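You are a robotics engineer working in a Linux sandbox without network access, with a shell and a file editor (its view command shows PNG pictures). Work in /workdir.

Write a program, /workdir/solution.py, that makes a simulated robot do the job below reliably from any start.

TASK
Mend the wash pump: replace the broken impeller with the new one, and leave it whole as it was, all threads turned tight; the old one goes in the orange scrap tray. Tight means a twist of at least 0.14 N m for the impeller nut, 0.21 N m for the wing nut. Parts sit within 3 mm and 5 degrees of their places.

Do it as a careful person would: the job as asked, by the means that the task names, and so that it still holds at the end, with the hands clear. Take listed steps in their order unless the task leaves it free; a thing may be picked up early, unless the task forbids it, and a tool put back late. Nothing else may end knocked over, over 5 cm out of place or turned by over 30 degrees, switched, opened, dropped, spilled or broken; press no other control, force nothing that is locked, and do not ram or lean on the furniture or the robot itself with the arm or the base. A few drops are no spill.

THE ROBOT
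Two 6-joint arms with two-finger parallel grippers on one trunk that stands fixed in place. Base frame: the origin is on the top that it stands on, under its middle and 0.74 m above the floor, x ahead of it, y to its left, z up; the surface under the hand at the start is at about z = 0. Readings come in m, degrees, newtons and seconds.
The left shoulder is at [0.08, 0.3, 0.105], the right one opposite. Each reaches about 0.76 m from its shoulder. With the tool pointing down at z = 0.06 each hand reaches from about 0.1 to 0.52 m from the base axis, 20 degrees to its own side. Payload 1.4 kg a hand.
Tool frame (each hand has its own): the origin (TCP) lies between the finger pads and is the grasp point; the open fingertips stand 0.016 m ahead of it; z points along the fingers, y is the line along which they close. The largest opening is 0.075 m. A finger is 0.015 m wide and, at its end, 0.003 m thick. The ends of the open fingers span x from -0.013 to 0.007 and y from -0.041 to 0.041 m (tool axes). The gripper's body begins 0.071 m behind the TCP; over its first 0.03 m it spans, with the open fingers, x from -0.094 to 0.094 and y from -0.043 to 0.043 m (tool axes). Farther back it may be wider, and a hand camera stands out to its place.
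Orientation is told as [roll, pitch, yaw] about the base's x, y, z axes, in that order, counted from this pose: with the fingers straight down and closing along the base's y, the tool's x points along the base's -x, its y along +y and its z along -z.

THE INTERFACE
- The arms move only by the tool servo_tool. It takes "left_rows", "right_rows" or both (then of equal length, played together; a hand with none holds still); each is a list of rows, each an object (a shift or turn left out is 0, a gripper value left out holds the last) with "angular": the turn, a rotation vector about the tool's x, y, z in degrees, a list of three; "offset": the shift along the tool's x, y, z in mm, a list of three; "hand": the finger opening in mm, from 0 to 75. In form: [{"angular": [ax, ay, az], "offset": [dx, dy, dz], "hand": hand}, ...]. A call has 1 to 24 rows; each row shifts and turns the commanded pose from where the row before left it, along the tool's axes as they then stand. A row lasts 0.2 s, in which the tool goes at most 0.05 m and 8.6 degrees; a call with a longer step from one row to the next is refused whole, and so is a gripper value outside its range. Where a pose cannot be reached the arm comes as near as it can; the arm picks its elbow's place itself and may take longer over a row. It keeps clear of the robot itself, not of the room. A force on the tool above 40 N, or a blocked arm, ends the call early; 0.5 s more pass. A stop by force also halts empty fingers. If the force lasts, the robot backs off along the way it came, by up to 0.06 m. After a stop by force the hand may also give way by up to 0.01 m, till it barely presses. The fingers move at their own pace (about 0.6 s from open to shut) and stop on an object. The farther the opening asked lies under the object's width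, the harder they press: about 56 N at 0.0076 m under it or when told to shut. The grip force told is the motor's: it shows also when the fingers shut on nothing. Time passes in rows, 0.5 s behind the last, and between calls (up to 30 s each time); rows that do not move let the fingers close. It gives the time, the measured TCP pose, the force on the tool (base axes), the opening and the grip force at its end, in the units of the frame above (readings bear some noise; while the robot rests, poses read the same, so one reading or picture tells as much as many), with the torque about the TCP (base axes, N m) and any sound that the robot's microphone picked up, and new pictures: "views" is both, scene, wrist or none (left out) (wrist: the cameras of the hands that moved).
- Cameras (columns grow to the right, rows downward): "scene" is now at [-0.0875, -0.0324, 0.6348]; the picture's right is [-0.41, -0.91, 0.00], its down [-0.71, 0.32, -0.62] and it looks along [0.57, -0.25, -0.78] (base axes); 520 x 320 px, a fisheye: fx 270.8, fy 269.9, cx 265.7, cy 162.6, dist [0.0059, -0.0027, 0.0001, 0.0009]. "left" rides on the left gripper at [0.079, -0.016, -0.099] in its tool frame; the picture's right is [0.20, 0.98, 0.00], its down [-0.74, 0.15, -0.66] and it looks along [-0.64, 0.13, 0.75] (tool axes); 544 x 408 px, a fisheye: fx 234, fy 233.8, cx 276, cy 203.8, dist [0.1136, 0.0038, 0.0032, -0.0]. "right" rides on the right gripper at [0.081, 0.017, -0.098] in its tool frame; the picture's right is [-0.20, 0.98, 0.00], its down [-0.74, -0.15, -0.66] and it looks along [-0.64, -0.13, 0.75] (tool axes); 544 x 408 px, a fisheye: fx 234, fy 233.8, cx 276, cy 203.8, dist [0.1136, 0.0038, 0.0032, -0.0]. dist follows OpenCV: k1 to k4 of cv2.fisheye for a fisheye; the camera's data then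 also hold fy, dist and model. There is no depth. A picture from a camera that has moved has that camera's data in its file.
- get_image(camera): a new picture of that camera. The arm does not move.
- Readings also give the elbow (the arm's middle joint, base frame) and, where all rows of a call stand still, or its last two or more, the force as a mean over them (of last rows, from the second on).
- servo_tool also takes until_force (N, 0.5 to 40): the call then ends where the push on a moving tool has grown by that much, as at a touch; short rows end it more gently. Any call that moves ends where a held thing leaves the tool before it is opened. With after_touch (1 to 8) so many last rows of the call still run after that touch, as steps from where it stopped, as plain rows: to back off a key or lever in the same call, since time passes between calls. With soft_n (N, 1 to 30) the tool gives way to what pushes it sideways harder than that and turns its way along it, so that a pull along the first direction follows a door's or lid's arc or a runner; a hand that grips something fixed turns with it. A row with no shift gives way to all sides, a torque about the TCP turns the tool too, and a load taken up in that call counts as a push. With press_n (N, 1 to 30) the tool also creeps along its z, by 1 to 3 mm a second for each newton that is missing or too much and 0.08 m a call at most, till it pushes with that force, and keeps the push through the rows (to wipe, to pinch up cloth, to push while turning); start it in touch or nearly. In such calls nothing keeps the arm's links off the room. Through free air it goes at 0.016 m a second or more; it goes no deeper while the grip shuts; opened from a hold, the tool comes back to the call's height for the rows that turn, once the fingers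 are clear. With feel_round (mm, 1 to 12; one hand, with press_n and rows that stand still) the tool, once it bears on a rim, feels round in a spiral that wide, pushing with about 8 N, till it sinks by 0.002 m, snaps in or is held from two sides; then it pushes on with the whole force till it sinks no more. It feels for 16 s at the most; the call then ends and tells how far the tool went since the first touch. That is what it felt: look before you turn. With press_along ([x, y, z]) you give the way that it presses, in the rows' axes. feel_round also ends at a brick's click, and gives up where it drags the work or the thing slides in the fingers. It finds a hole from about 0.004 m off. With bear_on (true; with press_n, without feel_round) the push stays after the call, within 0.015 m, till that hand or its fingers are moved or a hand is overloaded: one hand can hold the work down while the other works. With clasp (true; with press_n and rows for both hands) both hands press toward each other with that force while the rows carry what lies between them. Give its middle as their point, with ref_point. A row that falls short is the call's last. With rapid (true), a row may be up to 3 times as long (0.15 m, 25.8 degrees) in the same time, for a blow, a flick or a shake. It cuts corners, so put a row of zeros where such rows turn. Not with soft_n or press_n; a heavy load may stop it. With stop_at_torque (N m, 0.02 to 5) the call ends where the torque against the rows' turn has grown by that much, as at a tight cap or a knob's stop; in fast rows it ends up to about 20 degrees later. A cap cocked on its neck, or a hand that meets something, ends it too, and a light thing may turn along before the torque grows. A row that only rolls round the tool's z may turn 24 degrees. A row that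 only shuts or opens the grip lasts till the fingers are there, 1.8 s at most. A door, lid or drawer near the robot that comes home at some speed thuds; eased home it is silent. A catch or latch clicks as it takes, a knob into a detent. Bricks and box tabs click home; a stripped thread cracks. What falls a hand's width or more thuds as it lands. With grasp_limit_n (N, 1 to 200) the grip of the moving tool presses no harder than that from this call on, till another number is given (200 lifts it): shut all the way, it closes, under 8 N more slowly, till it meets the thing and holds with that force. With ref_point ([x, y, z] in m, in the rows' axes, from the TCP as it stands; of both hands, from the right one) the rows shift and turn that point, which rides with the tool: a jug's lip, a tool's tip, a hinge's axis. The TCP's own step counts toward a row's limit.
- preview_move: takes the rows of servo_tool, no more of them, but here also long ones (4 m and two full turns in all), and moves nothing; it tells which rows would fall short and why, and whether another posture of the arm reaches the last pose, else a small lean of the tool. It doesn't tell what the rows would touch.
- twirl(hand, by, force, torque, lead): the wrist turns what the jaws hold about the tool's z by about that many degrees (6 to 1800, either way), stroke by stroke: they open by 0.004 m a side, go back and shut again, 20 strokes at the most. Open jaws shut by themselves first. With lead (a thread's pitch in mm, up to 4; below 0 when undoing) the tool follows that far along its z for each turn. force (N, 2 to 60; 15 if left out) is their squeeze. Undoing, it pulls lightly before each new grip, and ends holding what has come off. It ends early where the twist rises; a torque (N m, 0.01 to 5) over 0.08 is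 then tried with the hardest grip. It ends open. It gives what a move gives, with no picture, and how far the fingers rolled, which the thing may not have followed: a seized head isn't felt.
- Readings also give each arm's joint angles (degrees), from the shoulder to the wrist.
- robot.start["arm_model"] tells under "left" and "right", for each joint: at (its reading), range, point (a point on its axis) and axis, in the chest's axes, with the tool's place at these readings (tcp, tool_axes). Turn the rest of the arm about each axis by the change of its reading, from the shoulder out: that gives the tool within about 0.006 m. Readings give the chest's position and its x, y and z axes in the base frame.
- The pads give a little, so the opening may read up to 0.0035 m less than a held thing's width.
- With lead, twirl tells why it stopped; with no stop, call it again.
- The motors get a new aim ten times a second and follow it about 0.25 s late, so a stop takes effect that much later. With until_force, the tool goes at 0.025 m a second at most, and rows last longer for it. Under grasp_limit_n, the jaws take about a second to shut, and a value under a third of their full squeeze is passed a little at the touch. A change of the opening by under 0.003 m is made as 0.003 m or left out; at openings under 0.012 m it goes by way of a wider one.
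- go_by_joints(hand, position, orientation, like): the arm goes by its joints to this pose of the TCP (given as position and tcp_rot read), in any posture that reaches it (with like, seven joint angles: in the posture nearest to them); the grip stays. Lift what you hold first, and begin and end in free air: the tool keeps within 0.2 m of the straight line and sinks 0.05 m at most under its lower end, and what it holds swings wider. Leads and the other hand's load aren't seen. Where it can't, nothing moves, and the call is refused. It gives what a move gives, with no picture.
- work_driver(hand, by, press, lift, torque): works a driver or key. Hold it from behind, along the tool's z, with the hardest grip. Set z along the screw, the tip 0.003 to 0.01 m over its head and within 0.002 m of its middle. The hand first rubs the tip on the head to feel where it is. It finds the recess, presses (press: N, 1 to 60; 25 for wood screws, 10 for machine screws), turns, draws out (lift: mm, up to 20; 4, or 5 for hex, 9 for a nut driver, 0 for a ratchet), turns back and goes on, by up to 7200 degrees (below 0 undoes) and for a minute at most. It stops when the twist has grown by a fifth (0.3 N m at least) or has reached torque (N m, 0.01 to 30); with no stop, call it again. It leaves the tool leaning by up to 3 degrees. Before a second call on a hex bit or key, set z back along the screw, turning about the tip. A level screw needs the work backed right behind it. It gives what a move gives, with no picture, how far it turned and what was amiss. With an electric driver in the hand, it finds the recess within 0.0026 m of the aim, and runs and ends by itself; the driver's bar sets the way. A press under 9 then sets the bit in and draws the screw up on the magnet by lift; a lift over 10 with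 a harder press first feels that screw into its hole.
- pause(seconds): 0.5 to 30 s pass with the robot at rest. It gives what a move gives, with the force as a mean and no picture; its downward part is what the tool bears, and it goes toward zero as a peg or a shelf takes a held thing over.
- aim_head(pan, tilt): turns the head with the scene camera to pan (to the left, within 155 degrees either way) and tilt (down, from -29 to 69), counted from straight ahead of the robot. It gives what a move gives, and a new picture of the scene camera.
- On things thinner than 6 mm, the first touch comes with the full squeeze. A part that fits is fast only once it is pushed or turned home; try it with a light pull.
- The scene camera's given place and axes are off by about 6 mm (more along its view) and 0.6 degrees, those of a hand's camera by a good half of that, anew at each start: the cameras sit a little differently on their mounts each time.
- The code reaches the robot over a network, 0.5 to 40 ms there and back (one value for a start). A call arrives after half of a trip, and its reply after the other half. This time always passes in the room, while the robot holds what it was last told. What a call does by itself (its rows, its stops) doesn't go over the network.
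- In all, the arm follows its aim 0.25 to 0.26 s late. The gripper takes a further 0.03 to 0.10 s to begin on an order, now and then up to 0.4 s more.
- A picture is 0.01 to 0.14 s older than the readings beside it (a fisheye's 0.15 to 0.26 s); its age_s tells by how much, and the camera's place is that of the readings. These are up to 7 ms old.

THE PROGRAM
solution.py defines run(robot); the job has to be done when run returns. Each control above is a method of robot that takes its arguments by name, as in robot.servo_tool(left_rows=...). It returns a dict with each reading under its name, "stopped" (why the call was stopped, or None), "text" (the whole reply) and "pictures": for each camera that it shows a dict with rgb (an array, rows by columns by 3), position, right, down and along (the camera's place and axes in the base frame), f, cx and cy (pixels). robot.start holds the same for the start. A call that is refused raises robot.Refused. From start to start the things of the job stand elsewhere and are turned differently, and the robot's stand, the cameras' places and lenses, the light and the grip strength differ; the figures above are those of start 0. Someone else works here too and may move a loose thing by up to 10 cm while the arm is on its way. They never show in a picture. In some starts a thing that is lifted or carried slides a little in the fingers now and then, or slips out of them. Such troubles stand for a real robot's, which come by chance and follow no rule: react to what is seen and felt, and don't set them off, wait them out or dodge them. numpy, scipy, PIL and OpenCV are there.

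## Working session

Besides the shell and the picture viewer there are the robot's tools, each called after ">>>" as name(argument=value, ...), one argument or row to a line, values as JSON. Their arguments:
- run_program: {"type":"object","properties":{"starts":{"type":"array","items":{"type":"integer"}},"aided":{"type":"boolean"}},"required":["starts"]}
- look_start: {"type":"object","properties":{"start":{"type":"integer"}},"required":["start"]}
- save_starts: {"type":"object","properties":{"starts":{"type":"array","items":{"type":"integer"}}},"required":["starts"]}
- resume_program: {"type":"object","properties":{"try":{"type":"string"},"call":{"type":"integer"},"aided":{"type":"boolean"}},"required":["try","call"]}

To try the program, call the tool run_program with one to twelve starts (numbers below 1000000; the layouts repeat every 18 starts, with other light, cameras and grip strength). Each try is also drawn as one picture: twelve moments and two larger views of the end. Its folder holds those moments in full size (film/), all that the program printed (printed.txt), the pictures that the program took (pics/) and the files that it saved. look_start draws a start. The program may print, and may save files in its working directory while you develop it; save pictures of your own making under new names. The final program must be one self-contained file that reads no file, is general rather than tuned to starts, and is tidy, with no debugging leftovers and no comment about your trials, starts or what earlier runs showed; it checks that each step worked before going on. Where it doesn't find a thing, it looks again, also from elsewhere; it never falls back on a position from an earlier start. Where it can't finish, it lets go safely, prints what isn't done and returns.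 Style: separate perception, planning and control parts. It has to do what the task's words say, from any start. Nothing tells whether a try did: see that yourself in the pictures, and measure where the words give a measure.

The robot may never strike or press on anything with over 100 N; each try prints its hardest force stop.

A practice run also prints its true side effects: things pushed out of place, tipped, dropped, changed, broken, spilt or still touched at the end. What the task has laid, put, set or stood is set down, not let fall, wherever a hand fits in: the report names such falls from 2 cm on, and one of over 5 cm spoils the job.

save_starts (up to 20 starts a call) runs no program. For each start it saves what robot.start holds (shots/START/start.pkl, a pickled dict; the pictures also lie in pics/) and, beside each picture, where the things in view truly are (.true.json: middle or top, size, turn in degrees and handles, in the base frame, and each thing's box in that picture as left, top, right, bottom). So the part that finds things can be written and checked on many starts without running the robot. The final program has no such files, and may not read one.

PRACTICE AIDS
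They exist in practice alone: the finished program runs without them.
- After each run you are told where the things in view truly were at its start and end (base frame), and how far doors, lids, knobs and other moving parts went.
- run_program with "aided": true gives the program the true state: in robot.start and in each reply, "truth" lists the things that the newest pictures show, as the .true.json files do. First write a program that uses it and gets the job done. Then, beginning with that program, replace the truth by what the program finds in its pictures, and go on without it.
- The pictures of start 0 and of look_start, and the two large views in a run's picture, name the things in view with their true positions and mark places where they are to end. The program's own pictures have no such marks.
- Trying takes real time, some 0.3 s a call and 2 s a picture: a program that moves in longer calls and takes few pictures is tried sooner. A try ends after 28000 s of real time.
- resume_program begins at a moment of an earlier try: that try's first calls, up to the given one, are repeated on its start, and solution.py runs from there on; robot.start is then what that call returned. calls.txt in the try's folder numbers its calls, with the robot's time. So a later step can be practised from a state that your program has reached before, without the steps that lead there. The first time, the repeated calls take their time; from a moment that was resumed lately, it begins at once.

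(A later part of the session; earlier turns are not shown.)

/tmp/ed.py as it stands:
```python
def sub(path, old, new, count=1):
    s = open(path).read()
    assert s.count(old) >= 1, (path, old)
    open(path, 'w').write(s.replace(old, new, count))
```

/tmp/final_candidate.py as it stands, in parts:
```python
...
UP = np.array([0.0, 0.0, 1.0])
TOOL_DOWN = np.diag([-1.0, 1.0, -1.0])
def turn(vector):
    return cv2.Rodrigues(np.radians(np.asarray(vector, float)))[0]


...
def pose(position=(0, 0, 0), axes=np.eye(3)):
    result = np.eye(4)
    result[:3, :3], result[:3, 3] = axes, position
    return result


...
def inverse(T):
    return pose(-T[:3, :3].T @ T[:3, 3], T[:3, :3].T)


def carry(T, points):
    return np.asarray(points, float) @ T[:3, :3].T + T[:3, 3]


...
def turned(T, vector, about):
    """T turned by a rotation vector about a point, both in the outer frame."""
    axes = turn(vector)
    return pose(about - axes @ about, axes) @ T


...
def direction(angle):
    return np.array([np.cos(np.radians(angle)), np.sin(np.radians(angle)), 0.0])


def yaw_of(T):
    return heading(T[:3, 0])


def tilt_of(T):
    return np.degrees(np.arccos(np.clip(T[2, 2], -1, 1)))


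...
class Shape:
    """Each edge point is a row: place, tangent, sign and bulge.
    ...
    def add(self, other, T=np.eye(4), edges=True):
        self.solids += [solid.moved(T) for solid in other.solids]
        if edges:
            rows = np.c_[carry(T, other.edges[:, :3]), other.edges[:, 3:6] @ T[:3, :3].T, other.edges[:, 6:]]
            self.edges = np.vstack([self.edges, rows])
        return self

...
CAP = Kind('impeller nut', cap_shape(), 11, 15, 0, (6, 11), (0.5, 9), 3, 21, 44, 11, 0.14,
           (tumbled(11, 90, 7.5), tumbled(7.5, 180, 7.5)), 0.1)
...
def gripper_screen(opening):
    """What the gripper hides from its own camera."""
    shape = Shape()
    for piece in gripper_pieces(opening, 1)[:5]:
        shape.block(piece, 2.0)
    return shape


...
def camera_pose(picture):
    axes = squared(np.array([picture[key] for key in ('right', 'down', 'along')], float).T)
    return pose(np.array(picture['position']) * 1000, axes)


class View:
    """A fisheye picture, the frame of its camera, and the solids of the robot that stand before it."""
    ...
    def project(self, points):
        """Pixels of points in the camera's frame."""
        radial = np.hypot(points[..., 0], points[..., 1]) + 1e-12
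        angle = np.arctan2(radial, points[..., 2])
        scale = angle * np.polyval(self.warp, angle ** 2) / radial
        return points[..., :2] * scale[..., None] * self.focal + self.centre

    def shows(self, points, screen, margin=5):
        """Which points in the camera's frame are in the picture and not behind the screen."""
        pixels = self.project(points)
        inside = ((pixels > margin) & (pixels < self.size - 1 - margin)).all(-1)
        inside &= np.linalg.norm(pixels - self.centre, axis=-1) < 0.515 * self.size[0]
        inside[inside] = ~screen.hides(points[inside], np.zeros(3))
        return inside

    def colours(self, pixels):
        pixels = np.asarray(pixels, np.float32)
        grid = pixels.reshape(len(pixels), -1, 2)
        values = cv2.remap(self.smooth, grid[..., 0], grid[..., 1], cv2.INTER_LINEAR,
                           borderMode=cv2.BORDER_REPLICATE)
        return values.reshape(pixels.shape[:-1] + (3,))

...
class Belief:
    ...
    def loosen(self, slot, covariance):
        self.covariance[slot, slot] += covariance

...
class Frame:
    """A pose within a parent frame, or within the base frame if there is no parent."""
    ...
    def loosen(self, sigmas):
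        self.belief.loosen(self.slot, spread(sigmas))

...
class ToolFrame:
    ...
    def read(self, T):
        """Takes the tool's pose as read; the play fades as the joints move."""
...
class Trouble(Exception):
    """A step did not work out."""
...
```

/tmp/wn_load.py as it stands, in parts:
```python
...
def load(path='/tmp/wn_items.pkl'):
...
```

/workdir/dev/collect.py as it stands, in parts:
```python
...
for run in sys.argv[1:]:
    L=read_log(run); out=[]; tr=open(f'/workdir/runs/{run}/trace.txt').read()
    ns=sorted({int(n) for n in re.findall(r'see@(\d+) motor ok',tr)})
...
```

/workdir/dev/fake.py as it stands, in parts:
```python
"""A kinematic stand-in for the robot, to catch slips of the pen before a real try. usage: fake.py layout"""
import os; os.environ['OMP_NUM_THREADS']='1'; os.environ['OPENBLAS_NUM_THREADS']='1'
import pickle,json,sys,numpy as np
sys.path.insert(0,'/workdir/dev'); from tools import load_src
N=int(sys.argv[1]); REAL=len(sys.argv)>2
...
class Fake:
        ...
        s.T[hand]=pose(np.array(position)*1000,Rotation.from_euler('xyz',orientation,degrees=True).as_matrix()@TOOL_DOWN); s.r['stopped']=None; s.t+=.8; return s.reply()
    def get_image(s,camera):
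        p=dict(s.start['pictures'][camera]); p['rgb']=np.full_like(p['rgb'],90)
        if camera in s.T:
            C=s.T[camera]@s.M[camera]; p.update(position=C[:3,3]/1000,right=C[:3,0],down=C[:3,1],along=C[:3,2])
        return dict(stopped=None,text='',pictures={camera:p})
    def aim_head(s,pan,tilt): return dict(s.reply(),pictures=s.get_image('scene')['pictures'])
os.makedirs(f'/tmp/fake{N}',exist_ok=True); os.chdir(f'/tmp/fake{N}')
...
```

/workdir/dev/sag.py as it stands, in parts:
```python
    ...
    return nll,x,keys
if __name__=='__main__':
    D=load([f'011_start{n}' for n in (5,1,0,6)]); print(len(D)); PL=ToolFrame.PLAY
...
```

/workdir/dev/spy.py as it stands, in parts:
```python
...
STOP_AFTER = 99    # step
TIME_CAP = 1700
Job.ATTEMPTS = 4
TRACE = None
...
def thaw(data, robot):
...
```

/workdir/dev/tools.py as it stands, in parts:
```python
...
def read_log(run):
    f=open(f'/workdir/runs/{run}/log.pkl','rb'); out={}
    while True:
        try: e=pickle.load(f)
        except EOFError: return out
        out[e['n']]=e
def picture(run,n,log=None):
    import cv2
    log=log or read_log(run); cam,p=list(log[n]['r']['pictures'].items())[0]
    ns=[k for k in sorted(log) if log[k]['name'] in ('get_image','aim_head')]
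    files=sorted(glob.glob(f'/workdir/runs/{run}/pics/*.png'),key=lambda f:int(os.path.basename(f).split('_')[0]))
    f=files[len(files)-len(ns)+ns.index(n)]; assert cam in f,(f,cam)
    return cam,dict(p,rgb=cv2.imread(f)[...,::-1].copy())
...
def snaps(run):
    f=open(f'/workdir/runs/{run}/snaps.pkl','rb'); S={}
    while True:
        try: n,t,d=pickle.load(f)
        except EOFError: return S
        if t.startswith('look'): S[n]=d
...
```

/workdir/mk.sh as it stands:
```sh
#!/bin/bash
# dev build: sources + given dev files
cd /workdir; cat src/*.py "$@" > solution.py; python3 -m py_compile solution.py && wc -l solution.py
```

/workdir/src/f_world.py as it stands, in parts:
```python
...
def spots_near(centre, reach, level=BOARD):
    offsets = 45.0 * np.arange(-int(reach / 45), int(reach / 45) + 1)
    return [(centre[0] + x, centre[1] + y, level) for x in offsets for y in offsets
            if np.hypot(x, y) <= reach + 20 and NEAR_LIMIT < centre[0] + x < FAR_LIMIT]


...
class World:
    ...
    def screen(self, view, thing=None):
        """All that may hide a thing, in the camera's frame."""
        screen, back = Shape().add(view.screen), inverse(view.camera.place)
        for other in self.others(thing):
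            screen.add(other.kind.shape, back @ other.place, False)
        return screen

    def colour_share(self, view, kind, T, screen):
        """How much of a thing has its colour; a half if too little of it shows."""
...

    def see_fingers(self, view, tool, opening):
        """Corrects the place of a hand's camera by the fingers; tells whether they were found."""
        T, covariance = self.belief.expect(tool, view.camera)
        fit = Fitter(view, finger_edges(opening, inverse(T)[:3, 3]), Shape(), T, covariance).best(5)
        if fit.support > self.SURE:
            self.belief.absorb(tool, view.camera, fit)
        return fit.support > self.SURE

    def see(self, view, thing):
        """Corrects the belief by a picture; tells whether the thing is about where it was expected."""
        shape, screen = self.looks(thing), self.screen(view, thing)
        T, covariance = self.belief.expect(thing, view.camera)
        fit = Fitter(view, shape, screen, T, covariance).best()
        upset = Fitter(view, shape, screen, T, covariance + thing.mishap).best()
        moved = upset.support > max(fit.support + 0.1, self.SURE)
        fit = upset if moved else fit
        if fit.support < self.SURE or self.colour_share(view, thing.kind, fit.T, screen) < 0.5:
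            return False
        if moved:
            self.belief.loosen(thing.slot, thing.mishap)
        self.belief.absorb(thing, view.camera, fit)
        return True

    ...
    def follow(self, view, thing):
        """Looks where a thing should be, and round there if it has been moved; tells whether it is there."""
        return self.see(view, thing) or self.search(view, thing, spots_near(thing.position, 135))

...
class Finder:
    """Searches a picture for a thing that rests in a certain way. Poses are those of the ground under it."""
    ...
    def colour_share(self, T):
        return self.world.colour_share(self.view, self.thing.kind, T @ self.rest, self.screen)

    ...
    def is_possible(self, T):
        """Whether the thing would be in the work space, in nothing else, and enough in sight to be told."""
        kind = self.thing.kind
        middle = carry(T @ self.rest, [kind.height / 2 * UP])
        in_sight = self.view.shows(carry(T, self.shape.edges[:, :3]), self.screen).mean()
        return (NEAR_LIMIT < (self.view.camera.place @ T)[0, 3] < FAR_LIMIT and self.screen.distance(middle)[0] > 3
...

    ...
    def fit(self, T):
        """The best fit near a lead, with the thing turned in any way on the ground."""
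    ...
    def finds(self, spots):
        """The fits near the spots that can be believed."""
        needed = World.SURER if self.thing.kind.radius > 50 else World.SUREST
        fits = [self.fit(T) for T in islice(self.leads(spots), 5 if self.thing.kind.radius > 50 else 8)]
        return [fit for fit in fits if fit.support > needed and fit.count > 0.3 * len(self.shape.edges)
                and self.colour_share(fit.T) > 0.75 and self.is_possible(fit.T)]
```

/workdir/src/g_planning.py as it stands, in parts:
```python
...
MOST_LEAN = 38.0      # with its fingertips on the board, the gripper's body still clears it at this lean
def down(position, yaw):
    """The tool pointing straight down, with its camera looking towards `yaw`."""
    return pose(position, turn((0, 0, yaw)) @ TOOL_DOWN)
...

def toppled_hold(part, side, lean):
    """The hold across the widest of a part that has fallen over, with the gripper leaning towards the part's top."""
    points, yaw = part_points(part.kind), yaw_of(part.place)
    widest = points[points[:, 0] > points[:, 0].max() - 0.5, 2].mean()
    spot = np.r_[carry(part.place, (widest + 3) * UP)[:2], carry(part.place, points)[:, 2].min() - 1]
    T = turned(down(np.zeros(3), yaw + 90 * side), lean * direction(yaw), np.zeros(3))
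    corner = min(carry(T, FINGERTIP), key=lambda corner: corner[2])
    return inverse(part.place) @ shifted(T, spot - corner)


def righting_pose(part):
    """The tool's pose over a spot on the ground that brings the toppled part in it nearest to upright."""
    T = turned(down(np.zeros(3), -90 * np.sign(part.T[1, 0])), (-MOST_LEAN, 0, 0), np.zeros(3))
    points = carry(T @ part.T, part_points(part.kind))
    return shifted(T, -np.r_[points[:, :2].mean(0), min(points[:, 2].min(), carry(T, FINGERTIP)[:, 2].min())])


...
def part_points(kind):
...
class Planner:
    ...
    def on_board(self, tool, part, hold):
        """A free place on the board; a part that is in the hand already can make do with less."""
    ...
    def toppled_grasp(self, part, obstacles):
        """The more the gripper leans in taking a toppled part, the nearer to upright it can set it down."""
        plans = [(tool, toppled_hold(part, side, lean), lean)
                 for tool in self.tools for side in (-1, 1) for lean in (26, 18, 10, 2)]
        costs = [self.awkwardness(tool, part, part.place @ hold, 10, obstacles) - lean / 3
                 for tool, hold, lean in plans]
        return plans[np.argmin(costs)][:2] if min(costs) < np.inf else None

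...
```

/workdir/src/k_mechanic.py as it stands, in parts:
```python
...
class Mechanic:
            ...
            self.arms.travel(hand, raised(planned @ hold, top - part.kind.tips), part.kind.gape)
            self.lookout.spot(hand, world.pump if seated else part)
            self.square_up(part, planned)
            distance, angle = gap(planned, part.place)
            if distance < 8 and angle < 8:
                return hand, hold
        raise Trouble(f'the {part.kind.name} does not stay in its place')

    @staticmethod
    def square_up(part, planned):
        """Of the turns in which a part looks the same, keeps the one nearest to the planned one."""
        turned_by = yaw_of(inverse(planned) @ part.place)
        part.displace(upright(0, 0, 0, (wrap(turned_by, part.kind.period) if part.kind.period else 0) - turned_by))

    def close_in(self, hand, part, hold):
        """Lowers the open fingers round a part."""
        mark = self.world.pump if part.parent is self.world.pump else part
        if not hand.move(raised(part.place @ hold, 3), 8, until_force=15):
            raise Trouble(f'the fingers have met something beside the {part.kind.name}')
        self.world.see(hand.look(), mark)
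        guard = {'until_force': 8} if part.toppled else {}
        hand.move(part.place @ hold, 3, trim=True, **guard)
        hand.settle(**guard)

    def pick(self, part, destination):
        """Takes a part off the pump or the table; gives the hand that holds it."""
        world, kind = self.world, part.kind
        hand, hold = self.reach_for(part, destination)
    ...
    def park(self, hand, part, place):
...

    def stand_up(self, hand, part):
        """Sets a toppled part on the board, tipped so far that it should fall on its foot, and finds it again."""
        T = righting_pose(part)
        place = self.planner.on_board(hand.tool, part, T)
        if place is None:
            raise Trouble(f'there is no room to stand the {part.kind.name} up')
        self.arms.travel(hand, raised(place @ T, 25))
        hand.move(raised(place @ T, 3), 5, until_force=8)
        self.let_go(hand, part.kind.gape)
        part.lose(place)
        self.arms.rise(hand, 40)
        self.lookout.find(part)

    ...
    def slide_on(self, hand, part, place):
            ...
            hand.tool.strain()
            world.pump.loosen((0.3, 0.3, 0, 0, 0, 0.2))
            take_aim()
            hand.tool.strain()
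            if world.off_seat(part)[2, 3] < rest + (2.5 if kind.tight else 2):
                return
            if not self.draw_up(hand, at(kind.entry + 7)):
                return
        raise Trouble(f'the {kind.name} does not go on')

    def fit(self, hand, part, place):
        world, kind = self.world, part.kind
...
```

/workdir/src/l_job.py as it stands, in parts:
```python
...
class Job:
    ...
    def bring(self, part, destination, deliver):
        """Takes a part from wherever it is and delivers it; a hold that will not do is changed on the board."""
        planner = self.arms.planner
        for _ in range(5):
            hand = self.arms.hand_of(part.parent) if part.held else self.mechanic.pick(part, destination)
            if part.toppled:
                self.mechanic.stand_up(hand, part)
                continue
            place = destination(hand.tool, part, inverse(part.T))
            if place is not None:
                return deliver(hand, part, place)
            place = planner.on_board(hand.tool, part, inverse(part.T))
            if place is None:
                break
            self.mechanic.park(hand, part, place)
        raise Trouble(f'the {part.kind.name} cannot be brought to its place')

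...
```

View /workdir/v/pics.png

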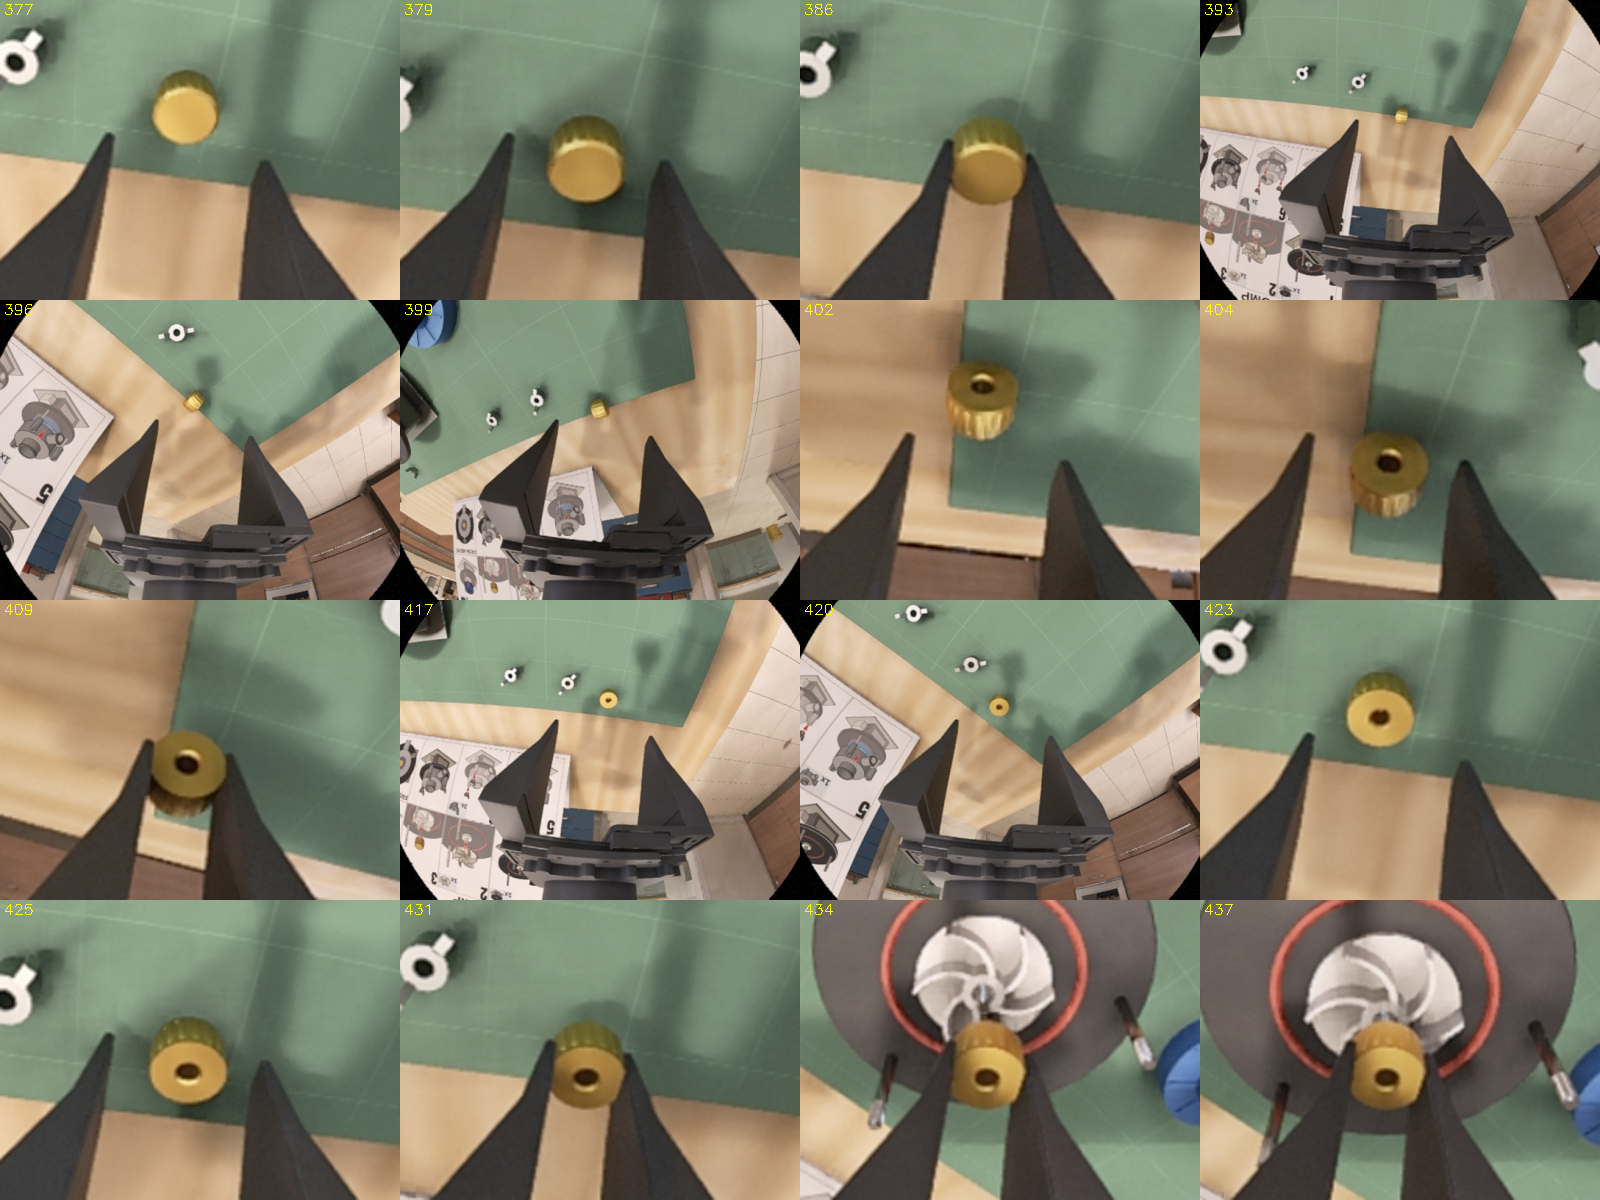

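```bash
cd /workdir && cp -r src /tmp/src_027 && cat runs/027_start112/pics/527_left.json | head -c 600; echo; cat > /tmp/hole.py <<'EOF'
import os; os.environ['OMP_NUM_THREADS']='1'
import sys,re,cv2; sys.path.insert(0,'/workdir/dev'); from tools import *
G=env(); globals().update(G); np.set_printoptions(precision=2,suppress=True,linewidth=200)
def ratio(view,T,screen):
    eye=inverse(T)[:3,3]-7.5*UP; end=15*UP*(eye[2]>0)
    pts=carry(T,[end+r*direction(a) for r in (1,7) for a in range(0,360,45)]); ok=view.shows(pts,screen)
    mid,rim=np.median(view.colours(view.project(pts)).sum(1).reshape(2,-1),axis=1)
    return round(mid/rim,2),round(eye[2]/np.linalg.norm(eye),2),int(ok.sum())
def plain_view(run,n):
    calls=[int(l.split()[0]) for l in open(f'/workdir/runs/{run}/calls.txt') if l.split()[3] in ('get_image','aim_head')]
    files=sorted(glob.glob(f'/workdir/runs/{run}/pics/*.png'),key=lambda f:int(os.path.basename(f).split('_')[0]))[-len(calls):]
    f=files[calls.index(n)]; p=json.load(open(f[:-3]+'json')); p['rgb']=cv2.imread(f)[...,::-1].copy()
    w=World(); neck=Frame(w.belief,None,camera_pose(p)); return w,View(p,Frame(w.belief,neck,np.eye(4),(5,5,9,2,2,2)),Shape())
if __name__=='__main__':
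  if sys.argv[1]=='plain':
    for n in (377,379,393,396,399,402,404,417,420,423,425):
        w,v=plain_view('027_start112',n); out=[]
        for rest in (np.eye(4),)+CAP.tumbles:
            f=Finder(w,v,w.cap,rest); fits=sorted(f.finds(spots_near((390,285),60)),key=lambda x:-x.support)
            out.append([(round(float(x.support),2),)+tuple(map(float,ratio(v,x.T@rest,f.screen))) for x in fits[:2]])
        print(n,out,flush=True)
  else:
    D={}
    for run in sys.argv[1:]:
        log=read_log(run); S=snaps(run)
        for m in re.finditer(r'see@(\d+) impeller nut ok',open(f'/workdir/runs/{run}/trace.txt').read()):
            n=int(m[1]); job=thaw(S[n],None); cam,p=picture(run,n,log); h=[h for h in job.arms.hands if h.side==cam][0]; w=job.world
            v=View(p,h.camera,Shape().add(gripper_screen(round(float(h.opening))),inverse(h.camera.T))); w.follow(v,w.cap)
            D.setdefault('held' if w.cap.held else 'pump' if w.cap.parent else 'free',[]).append(ratio(v,inverse(v.camera.place)@w.cap.place,w.screen(v,w.cap)))
    for k,a in D.items(): a=np.array(a); print(k,len(a),a.min(0),np.median(a,0),a.max(0))
EOF
(python3 /tmp/hole.py plain > /tmp/f1.txt 2>&1 & python3 /tmp/hole.py $(ls runs | grep -E '^(026|018)_') > /tmp/f2.txt 2>&1; wait); cat /tmp/f1.txt /tmp/f2.txt
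```

```text
{"position": [0.2007, -0.0557, 0.2547], "right": [-0.6913, 0.722, -0.0283], "down": [0.526, 0.5297, 0.6654], "along": [0.4954, 0.4451, -0.746], "f": 234.0, "cx": 276.0, "cy": 203.8, "fy": 233.8, "dist": [0.1136, 0.0038, 0.0032, -0.0], "model": "fisheye", "age_s": 0.227}
377 [[(0.68, 0.9700000286102295, 0.88, 16.0)], [], [(0.59, 0.9700000286102295, -0.88, 16.0)]]
379 [[(0.76, 1.0800000429153442, 0.82, 16.0)], [], [(0.62, 1.0800000429153442, -0.83, 16.0)]]
393 [[], [(0.58, 1.2100000381469727, -0.04, 16.0)], []]
396 [[], [], []]
399 [[], [(0.6, 1.0099999904632568, -0.04, 16.0)], []]
402 [[(0.57, 0.3700000047683716, 0.72, 16.0)], [(0.68, 0.7300000190734863, 0.74, 16.0)], []]
404 [[], [], []]
417 [[(0.68, 0.20000000298023224, 0.92, 16.0)], [], [(0.66, 0.1899999976158142, -0.92, 16.0)]]
420 [[(0.67, 0.25, 0.9, 16.0)], [], [(0.62, 0.23000000417232513, -0.91, 16.0)]]
423 [[(0.7, 0.17000000178813934, 0.86, 16.0)], [], [(0.67, 0.15000000596046448, -0.87, 16.0)]]
425 [[(0.72, 0.27000001072883606, 0.8, 16.0)], [], [(0.7, 0.17000000178813934, -0.81, 16.0)]]
held 120 [ 0.62  0.77 16.  ] [ 1.16  0.81 16.  ] [ 1.96  0.83 16.  ]
free 61 [ 0.87  0.78 16.  ] [ 1.    0.86 16.  ] [ 1.16  0.89 16.  ]
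pump 20 [ 0.71  0.84 16.  ] [ 0.97  0.87 16.  ] [ 1.1   0.89 16.  ]
```

```bash
cd /workdir && cat > /tmp/e4.py <<'EOF'
import sys; sys.path.insert(0,'/tmp')
from ed import sub
sub('src/f_world.py', '''    def see_fingers(self, view, tool, opening):''', '''    @staticmethod
    def is_reversed(view, kind, T, screen):
        """Whether the impeller nut, which is open only at its foot, shows the other end than a pose would have it."""
        eye = inverse(T)[:3, 3] - kind.height / 2 * UP
        end = kind.height * UP if eye[2] > 0 else np.zeros(3)
        rings = carry(T, [[end + radius * direction(angle) for angle in range(0, 360, 45)] for radius in (1, 2.5, 7)])
        if kind is not CAP or abs(eye[2]) < 0.3 * np.linalg.norm(eye) or not view.shows(rings, screen).all():
            return False
        brightness = view.colours(view.project(rings)).sum(-1)
        return (np.percentile(brightness[:2], 25) < 0.55 * np.median(brightness[2])) == (eye[2] > 0)

    def see_fingers(self, view, tool, opening):''')
sub('src/f_world.py', """        if moved:
            self.belief.loosen(thing.slot, thing.mishap)
""", """        if thing.parent is None and self.is_reversed(view, thing.kind, fit.T, screen):
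            return False
        if moved:
            self.belief.loosen(thing.slot, thing.mishap)
""")
sub('src/f_world.py', """                and self.colour_share(fit.T) > 0.75 and self.is_possible(fit.T)]
""", """                and self.colour_share(fit.T) > 0.75 and self.is_possible(fit.T)
                and not World.is_reversed(self.view, self.thing.kind, fit.T @ self.rest, self.screen)]
""")
sub('src/g_planning.py', '''def toppled_hold(part, side, lean):
    """The hold across the widest of a part that has fallen over, with the gripper leaning towards the part's top."""
    points, yaw = part_points(part.kind), yaw_of(part.place)
''', '''def toppled_hold(part, yaw, side, lean):
    """The hold across the widest of a part that has fallen over; the fingers close along `yaw` and lean about it."""
    points = part_points(part.kind)
''')
sub('src/g_planning.py', '''    T = turned(down(np.zeros(3), -90 * np.sign(part.T[1, 0])), (-MOST_LEAN, 0, 0), np.zeros(3))
''', '''    leaning = [pose(axes=turn((0, lean, 0)) @ TOOL_DOWN) for lean in (-MOST_LEAN, MOST_LEAN)]
    T = min(leaning, key=lambda T: tilt_of(T @ part.T))
''')
sub('src/g_planning.py', '''        plans = [(tool, toppled_hold(part, side, lean), lean)
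                 for tool in self.tools for side in (-1, 1) for lean in (26, 18, 10, 2)]
''', '''        yaws = range(0, 360, 45) if tilt_of(part.place) > 135 else [yaw_of(part.place)]
        plans = [(tool, toppled_hold(part, yaw, side, lean), lean)
                 for tool in self.tools for yaw in yaws for side in (-1, 1) for lean in (26, 18, 10, 2)]
''')
sub('src/k_mechanic.py', '''    def stand_up(self, hand, part):''', '''    def put_aside(self, hand, part):
        """Sets a part on the board, so that it can be looked at and taken anew."""
        place = self.planner.on_board(hand.tool, part, inverse(part.T))
        if place is None:
            raise Trouble(f'there is no room for the {part.kind.name}')
        self.park(hand, part, place)

    def stand_up(self, hand, part):''')
sub('src/k_mechanic.py', """                return
        raise Trouble(f'the {kind.name} does not go on')
""", """                return
        self.put_aside(hand, part)
        raise Trouble(f'the {kind.name} does not go on')
""")
sub('src/l_job.py', """        planner = self.arms.planner
        for _ in range(5):""", """        for _ in range(5):""")
sub('src/l_job.py', """            place = planner.on_board(hand.tool, part, inverse(part.T))
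            if place is None:
                break
            self.mechanic.park(hand, part, place)
""", """            self.mechanic.put_aside(hand, part)
""")
EOF
python3 /tmp/e4.py; awk 'length>120' src/*.py; cat > /tmp/hole2.py <<'EOF'
import sys; sys.argv=sys.argv; exec(open('/tmp/hole.py').read().replace("""    pts=carry(T,[end+r*direction(a) for r in (1,7) for a in range(0,360,45)]); ok=view.shows(pts,screen)
    mid,rim=np.median(view.colours(view.project(pts)).sum(1).reshape(2,-1),axis=1)
    return round(mid/rim,2)""","""    pts=carry(T,[[end+r*direction(a) for a in range(0,360,45)] for r in (1,2.5,7)]); ok=view.shows(pts,screen)
    b=view.colours(view.project(pts)).sum(-1); mid,rim=np.percentile(b[:2],25),np.median(b[2])
    return round(float(mid/rim),2)"""))
EOF
(python3 /tmp/hole2.py plain > /tmp/f1.txt 2>&1 & python3 /tmp/hole2.py $(ls runs | grep -E '^(026|018)_') > /tmp/f2.txt 2>&1; wait); cat /tmp/f1.txt /tmp/f2.txt; cat dev/drops.py
```

```text
377 [[(0.68, 0.96, 0.88, 24.0)], [], []]
379 [[(0.76, 1.07, 0.82, 24.0)], [], []]
393 [[], [(0.58, 1.18, -0.04, 24.0)], []]
396 [[], [], []]
399 [[], [(0.6, 0.91, -0.04, 24.0)], []]
402 [[], [], []]
404 [[], [], []]
417 [[], [], [(0.66, 0.19, -0.92, 24.0)]]
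420 [[], [], [(0.62, 0.23, -0.91, 24.0)]]
423 [[], [], [(0.67, 0.15, -0.87, 24.0)]]
425 [[], [], [(0.7, 0.17, -0.81, 24.0)]]
held 120 [ 0.62  0.77 24.  ] [ 1.1   0.81 24.  ] [ 1.87  0.83 24.  ]
free 61 [ 0.72  0.78 24.  ] [ 0.99  0.86 24.  ] [ 1.13  0.89 24.  ]
pump 20 [ 0.7   0.84 24.  ] [ 0.92  0.87 24.  ] [ 1.02  0.89 24.  ]


# ---------------------------------------------------------------- dev: injected drops
TIME_CAP = 2600
# step: (kind of call, share of its rows); 'rise' = just after lifting, 'swing' = on the way
PLANS = [{2: ('swing', 0.6), 5: ('swing', 0.9), 6: ('swing', 0.7), 7: ('swing', 0.6), 8: ('swing', 0.5), 9: ('rise', 1), 13: ('swing', 0.3), 14: ('swing', 0.95)},
         {3: ('swing', 0.8), 6: ('rise', 1), 8: ('rise', 1), 9: ('swing', 0.5), 10: ('swing', 0.3), 11: ('swing', 0.4), 12: ('rise', 1), 13: ('swing', 1.0)}]
DROPS = None
PHASE = [None]


def _phase(cls, name):
    old = getattr(cls, name)
    def new(self, *a, **k):
        PHASE[0] = name
        try: return old(self, *a, **k)
        finally: PHASE[0] = None
    setattr(cls, name, new)


_phase(Arms, 'rise'); _phase(Hand, 'swing')


def _servo(s, **kw):
    global DROPS
    send = Spy.__getattr__(s, 'servo_tool')
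    if DROPS is None:
        y = [t for t in s.truth if t['name'] == 'wash pump motor'][0]['centre'][1]
        DROPS = dict(PLANS[int(abs(y) > 0.02) % len(PLANS)])
    key = next(k for k in kw if k.endswith('_rows')); hand = next(h for h in JOB.arms.hands if key.startswith(h.side))
    if hand.load and DROPS.get(JOB.done, (0,))[0] == PHASE[0] and (PHASE[0] == 'rise' or len(kw[key]) > 7):
        rows = [dict(r) for r in kw[key] if r]; rows = rows[:max(1, min(18, int(DROPS.pop(JOB.done)[1] * len(rows))))]
        rows[-1]['hand'] = hand.load.kind.width + 6.0
        r = dict(send(**{key: rows + [{}, {}, {}, {'hand': hand.load.kind.width - 4.5}]}))
        say('!!!!!! INJECTED DROP', hand.load.kind.name, np.array(r[hand.side + '_position']) * 1000)
        r['stopped'] = 'the held thing has left the tool'
        return r
    return send(**kw)


Spy.servo_tool = _servo
```

```bash
cd /workdir && HALT=1 python3 dev/fake.py 4 | tail -2; sed -i 's/^TIME_CAP = 1700/TIME_CAP = 2200/; s/^Job.ATTEMPTS = 4/Job.ATTEMPTS = 6/' dev/spy.py; ./mk.sh dev/spy.py
```

```text
The pump is mended. Tightened to (N m): impeller nut 0.27, wing nut 0.34, wing nut 0.34, wing nut 0.34.
t 1293 calls 760 cpu 25
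2468 solution.py
```

>>> run_program(
  starts=[112,113,116,119,122,123],
  aided=false,
)

```text
start 112: the program ran to its end; ended at 1325 s after 704 calls; force stops 0; side effects: none; picture: runs/028_start112/film.png
truly, at the start (base frame, m): new impeller middle [0.132, -0.069, 0.015], turned -125.0 degrees; guide ring middle [0.26, 0.0, 0.091], turned -90.0 degrees; pump housing middle [0.253, 0.0, 0.104], turned -90.0 degrees; wing nut middle [0.32, 0.0, 0.12], turned -90.0 degrees; wing nut middle [0.226, 0.049, 0.12], turned -90.0 degrees; wing nut middle [0.226, -0.049, 0.12], turned -90.0 degrees; scrap top [0.25, -0.31, 0.012], turned -90.0 degrees; orange scrap tray middle [0.25, -0.31, 0.019], turned -90.0 degrees; teal t-shirt middle [0.311, -0.567, 0.032], its own corners (two of the hem, then the upper outer ends) [[0.315, -0.646, 0.001], [0.307, -0.574, 0.001], [0.409, -0.518, 0.001], [0.234, -0.622, 0.001]], the middle of its top edge [0.333, -0.483, 0.005], 21% lying open; pump leaflet middle [0.596, 0.024, 0.133], turned -91.0 degrees; wash pump motor middle [0.26, 0.0, 0.065], turned -90.0 degrees; green parts board middle [0.27, 0.0, 0.004], turned -90.0 degrees
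truly, at the end (base frame, m): pump housing middle [0.253, 0.001, 0.104], turned -90.0 degrees; wing nut middle [0.44, 0.019, 0.007], turned 108.0 degrees; wing nut middle [0.226, 0.05, 0.12], turned 17.0 degrees; wing nut middle [0.225, -0.049, 0.12], turned 128.0 degrees; broken impeller middle [0.249, -0.308, 0.019], turned -104.0 degrees; scrap top [0.25, -0.31, 0.012], turned -90.0 degrees; teal t-shirt middle [0.311, -0.567, 0.032], its own corners (two of the hem, then the upper outer ends) [[0.315, -0.646, 0.001], [0.307, -0.574, 0.001], [0.409, -0.518, 0.001], [0.234, -0.622, 0.001]], the middle of its top edge [0.333, -0.483, 0.005], 21% lying open; orange scrap tray middle [0.25, -0.31, 0.019], turned -90.0 degrees
Trying to fit the wing nut: the wing nut has slipped out of the fingers.
Trying to fit the wing nut: neither hand can take the wing nut and bring it on.
Trying to fit the wing nut: neither hand can take the wing nut and bring it on.
Trying to fit the wing nut: neither hand can take the wing nut and bring it on.
Trying to fit the wing nut: neither hand can take the wing nut and bring it on.
Trying to fit the wing nut: neither hand can take the wing nut and bring it on.
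Not done: fit the wing nut; check the scrap tray; take the hands away.
t 1325 calls 704 cpu 135

start 113: the program ran to its end; ended at 1339 s after 721 calls; force stops 0; side effects: none; picture: runs/028_start113/film.png
truly, at the start (base frame, m): new impeller middle [0.254, -0.142, 0.015], turned -99.0 degrees; pump housing middle [0.253, 0.05, 0.104], turned -90.0 degrees; wing nut middle [0.32, 0.05, 0.12], turned -90.0 degrees; wing nut middle [0.226, 0.099, 0.12], turned -90.0 degrees; wing nut middle [0.226, 0.001, 0.12], turned -90.0 degrees; scrap top [0.25, -0.26, 0.012], turned -90.0 degrees; orange scrap tray middle [0.25, -0.26, 0.019], turned -90.0 degrees; teal t-shirt middle [0.311, -0.517, 0.032], its own corners (two of the hem, then the upper outer ends) [[0.315, -0.596, 0.001], [0.307, -0.524, 0.001], [0.409, -0.468, 0.001], [0.234, -0.572, 0.001]], the middle of its top edge [0.333, -0.433, 0.005], 21% lying open; wash pump motor middle [0.26, 0.05, 0.065], turned -90.0 degrees; green parts board middle [0.27, 0.05, 0.004], turned -90.0 degrees; pump leaflet middle [0.595, 0.05, 0.133], turned -90.0 degrees
truly, at the end (base frame, m): new impeller middle [0.26, 0.05, 0.085], turned -17.0 degrees; guide ring middle [0.261, 0.051, 0.091], turned -85.0 degrees; pump housing middle [0.254, 0.051, 0.104], turned -90.0 degrees; impeller nut middle [0.26, 0.05, 0.099], turned 70.0 degrees; wing nut middle [0.32, 0.05, 0.12], turned 28.0 degrees; wing nut middle [0.226, 0.1, 0.12], turned 25.0 degrees; wing nut middle [0.226, 0.001, 0.12], turned 134.0 degrees; broken impeller middle [0.248, -0.26, 0.019], turned 131.0 degrees; scrap top [0.25, -0.26, 0.012], turned -90.0 degrees; teal t-shirt middle [0.311, -0.517, 0.032],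 its own corners (two of the hem, then the upper outer ends) [[0.315, -0.596, 0.001], [0.307, -0.524, 0.001], [0.409, -0.468, 0.001], [0.234, -0.572, 0.001]], the middle of its top edge [0.333, -0.433, 0.005], 21% lying open; orange scrap tray middle [0.25, -0.26, 0.019], turned -90.0 degrees
The pump is mended. Tightened to (N m): impeller nut 0.27, wing nut 0.37, wing nut 0.34, wing nut 0.35.
t 1339 calls 721 cpu 81

start 116: the program ran to its end; ended at 1384 s after 749 calls; force stops 0; side effects: none; picture: runs/028_start116/film.png
truly, at the start (base frame, m): new impeller middle [0.236, -0.201, 0.015], turned 69.0 degrees; guide ring middle [0.26, 0.0, 0.091], turned -90.0 degrees; pump housing middle [0.253, 0.0, 0.104], turned -90.0 degrees; wing nut middle [0.32, 0.0, 0.12], turned -90.0 degrees; wing nut middle [0.226, 0.049, 0.12], turned -90.0 degrees; wing nut middle [0.226, -0.049, 0.12], turned -90.0 degrees; scrap top [0.25, -0.31, 0.012], turned -90.0 degrees; orange scrap tray middle [0.25, -0.31, 0.019], turned -90.0 degrees; teal t-shirt middle [0.311, -0.567, 0.032], its own corners (two of the hem, then the upper outer ends) [[0.315, -0.646, 0.001], [0.307, -0.574, 0.001], [0.409, -0.518, 0.001], [0.234, -0.622, 0.001]], the middle of its top edge [0.333, -0.483, 0.005], 21% lying open; wash pump motor middle [0.26, 0.0, 0.065], turned -90.0 degrees; green parts board middle [0.27, 0.0, 0.004], turned -90.0 degrees; pump leaflet middle [0.595, 0.009, 0.133], turned -92.0 degrees
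truly, at the end (base frame, m): new impeller middle [0.26, 0.001, 0.085], turned 21.0 degrees; guide ring middle [0.259, 0.001, 0.091], turned -91.0 degrees; pump housing middle [0.254, 0.0, 0.104], turned -90.0 degrees; impeller nut middle [0.26, 0.001, 0.099], turned 66.0 degrees; wing nut middle [0.32, 0.0, 0.12], turned 21.0 degrees; wing nut middle [0.226, 0.05, 0.12], turned 12.0 degrees; wing nut middle [0.225, -0.048, 0.12], turned 129.0 degrees; broken impeller middle [0.25, -0.31, 0.019], turned -104.0 degrees; scrap top [0.25, -0.31, 0.012], turned -90.0 degrees; teal t-shirt middle [0.311, -0.567, 0.032], its own corners (two of the hem, then the upper outer ends) [[0.315, -0.646, 0.001], [0.307, -0.574, 0.001], [0.409, -0.518, 0.001], [0.234, -0.622, 0.001]], the middle of its top edge [0.333, -0.483, 0.005], 21% lying open; orange scrap tray middle [0.25, -0.31, 0.019], turned -90.0 degrees
The pump is mended. Tightened to (N m): impeller nut 0.30, wing nut 0.37, wing nut 0.39, wing nut 0.33.
t 1384 calls 749 cpu 82

start 119: the program ran to its end; ended at 1370 s after 727 calls; force stops 0; side effects: none; picture: runs/028_start119/film.png
truly, at the start (base frame, m): new impeller middle [0.175, -0.125, 0.015], turned 91.0 degrees; guide ring middle [0.26, 0.0, 0.091], turned -90.0 degrees; pump housing middle [0.253, 0.0, 0.104], turned -90.0 degrees; wing nut middle [0.32, 0.0, 0.12], turned -90.0 degrees; wing nut middle [0.226, 0.049, 0.12], turned -90.0 degrees; wing nut middle [0.226, -0.049, 0.12], turned -90.0 degrees; scrap top [0.261, -0.26, 0.012], turned -34.0 degrees; orange scrap tray middle [0.261, -0.26, 0.019], turned -34.0 degrees; pump leaflet middle [0.597, -0.073, 0.133], turned -89.0 degrees; teal t-shirt middle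 [0.311, -0.567, 0.032], its own corners (two of the hem, then the upper outer ends) [[0.315, -0.646, 0.001], [0.307, -0.574, 0.001], [0.409, -0.518, 0.001], [0.234, -0.622, 0.001]], the middle of its top edge [0.333, -0.483, 0.005], 21% lying open; wash pump motor middle [0.26, 0.0, 0.065], turned -90.0 degrees; green parts board middle [0.27, 0.0, 0.004], turned -90.0 degrees
truly, at the end (base frame, m): new impeller middle [0.26, 0.0, 0.085], turned 75.0 degrees; guide ring middle [0.26, 0.001, 0.091], turned -90.0 degrees; pump housing middle [0.253, 0.001, 0.104], turned -90.0 degrees; impeller nut middle [0.26, 0.0, 0.099], turned 61.0 degrees; wing nut middle [0.32, 0.0, 0.12], turned 22.0 degrees; wing nut middle [0.226, 0.05, 0.12], turned -3.0 degrees; wing nut middle [0.225, -0.049, 0.12], turned 129.0 degrees; broken impeller middle [0.259, -0.26, 0.019], turned -60.0 degrees; scrap top [0.261, -0.261, 0.012], turned -34.0 degrees; teal t-shirt middle [0.311, -0.567, 0.032], its own corners (two of the hem, then the upper outer ends) [[0.315, -0.646, 0.001], [0.307, -0.574, 0.001], [0.409, -0.518, 0.001], [0.234, -0.622, 0.001]], the middle of its top edge [0.333, -0.483, 0.005], 21% lying open; orange scrap tray middle [0.261, -0.261, 0.019], turned -34.0 degrees
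The pump is mended. Tightened to (N m): impeller nut 0.32, wing nut 0.36, wing nut 0.39, wing nut 0.35.
t 1370 calls 727 cpu 79

start 122: the program ran to its end; ended at 1403 s after 752 calls; force stops 0; side effects: none; picture: runs/028_start122/film.png
truly, at the start (base frame, m): new impeller middle [0.113, -0.094, 0.012], turned 128.0 degrees; guide ring middle [0.26, 0.0, 0.091], turned -90.0 degrees; pump housing middle [0.253, 0.0, 0.104], turned -90.0 degrees; wing nut middle [0.32, 0.0, 0.12], turned -90.0 degrees; wing nut middle [0.226, 0.049, 0.12], turned -90.0 degrees; wing nut middle [0.226, -0.049, 0.12], turned -90.0 degrees; scrap top [0.25, -0.31, 0.012], turned -90.0 degrees; orange scrap tray middle [0.25, -0.31, 0.019], turned -90.0 degrees; teal t-shirt middle [0.311, -0.567, 0.032], its own corners (two of the hem, then the upper outer ends) [[0.315, -0.646, 0.001], [0.307, -0.574, 0.001], [0.409, -0.518, 0.001], [0.234, -0.622, 0.001]], the middle of its top edge [0.333, -0.483, 0.005], 21% lying open; pump leaflet middle [0.596, 0.021, 0.133], turned -91.0 degrees; wash pump motor middle [0.26, 0.0, 0.065], turned -90.0 degrees; green parts board middle [0.27, 0.0, 0.004], turned -90.0 degrees
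truly, at the end (base frame, m): new impeller middle [0.259, 0.002, 0.085], turned 112.0 degrees; guide ring middle [0.259, 0.001, 0.091], turned -91.0 degrees; pump housing middle [0.253, 0.001, 0.104], turned -91.0 degrees; impeller nut middle [0.259, 0.001, 0.099], turned 57.0 degrees; wing nut middle [0.319, 0.0, 0.12], turned 25.0 degrees; wing nut middle [0.226, 0.051, 0.12], turned 16.0 degrees; wing nut middle [0.224, -0.047, 0.12], turned 127.0 degrees; broken impeller middle [0.252, -0.308, 0.019], turned -104.0 degrees; scrap top [0.25, -0.31, 0.012], turned -90.0 degrees; teal t-shirt middle [0.311, -0.567, 0.032], its own corners (two of the hem, then the upper outer ends) [[0.315, -0.646, 0.001], [0.307, -0.574, 0.001], [0.409, -0.518, 0.001], [0.234, -0.622, 0.001]], the middle of its top edge [0.333, -0.483, 0.005], 21% lying open; orange scrap tray middle [0.25, -0.31, 0.019], turned -90.0 degrees
The pump is mended. Tightened to (N m): impeller nut 0.34, wing nut 0.35, wing nut 0.34, wing nut 0.35.
t 1402 calls 752 cpu 83

start 123: the program ran to its end; ended at 1370 s after 748 calls; force stops 0; side effects: none; picture: runs/028_start123/film.png
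truly, at the start (base frame, m): new impeller middle [0.138, -0.025, 0.015], turned 31.0 degrees; guide ring middle [0.26, 0.05, 0.091], turned -90.0 degrees; pump housing middle [0.253, 0.05, 0.104], turned -90.0 degrees; wing nut middle [0.32, 0.05, 0.12], turned -90.0 degrees; wing nut middle [0.226, 0.099, 0.12], turned -90.0 degrees; wing nut middle [0.226, 0.001, 0.12], turned -90.0 degrees; scrap top [0.206, -0.212, 0.012], turned -86.0 degrees; orange scrap tray middle [0.206, -0.212, 0.019], turned -86.0 degrees; teal t-shirt middle [0.311, -0.517, 0.032], its own corners (two of the hem, then the upper outer ends) [[0.315, -0.596, 0.001], [0.307, -0.524, 0.001], [0.409, -0.468, 0.001], [0.234, -0.572, 0.001]], the middle of its top edge [0.333, -0.433, 0.005], 21% lying open; wash pump motor middle [0.26, 0.05, 0.065], turned -90.0 degrees; green parts board middle [0.27, 0.05, 0.004], turned -90.0 degrees; pump leaflet middle [0.595, 0.043, 0.133], turned -87.0 degrees
truly, at the end (base frame, m): new impeller middle [0.26, 0.051, 0.085], turned 115.0 degrees; guide ring middle [0.26, 0.051, 0.091], turned -90.0 degrees; pump housing middle [0.254, 0.05, 0.104], turned -90.0 degrees; impeller nut middle [0.26, 0.05, 0.099], turned 72.0 degrees; wing nut middle [0.32, 0.05, 0.12], turned 33.0 degrees; wing nut middle [0.226, 0.1, 0.12], turned 18.0 degrees; wing nut middle [0.226, 0.001, 0.12], turned 136.0 degrees; broken impeller middle [0.204, -0.212, 0.019], turned -89.0 degrees; scrap top [0.206, -0.212, 0.012], turned -86.0 degrees; teal t-shirt middle [0.311, -0.517, 0.032], its own corners (two of the hem, then the upper outer ends) [[0.315, -0.596, 0.001], [0.307, -0.524, 0.001], [0.409, -0.468, 0.001], [0.234, -0.572, 0.001]], the middle of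 its top edge [0.333, -0.433, 0.005], 21% lying open; orange scrap tray middle [0.206, -0.212, 0.019], turned -86.0 degrees
The pump is mended. Tightened to (N m): impeller nut 0.32, wing nut 0.38, wing nut 0.39, wing nut 0.38.
t 1370 calls 748 cpu 92
```

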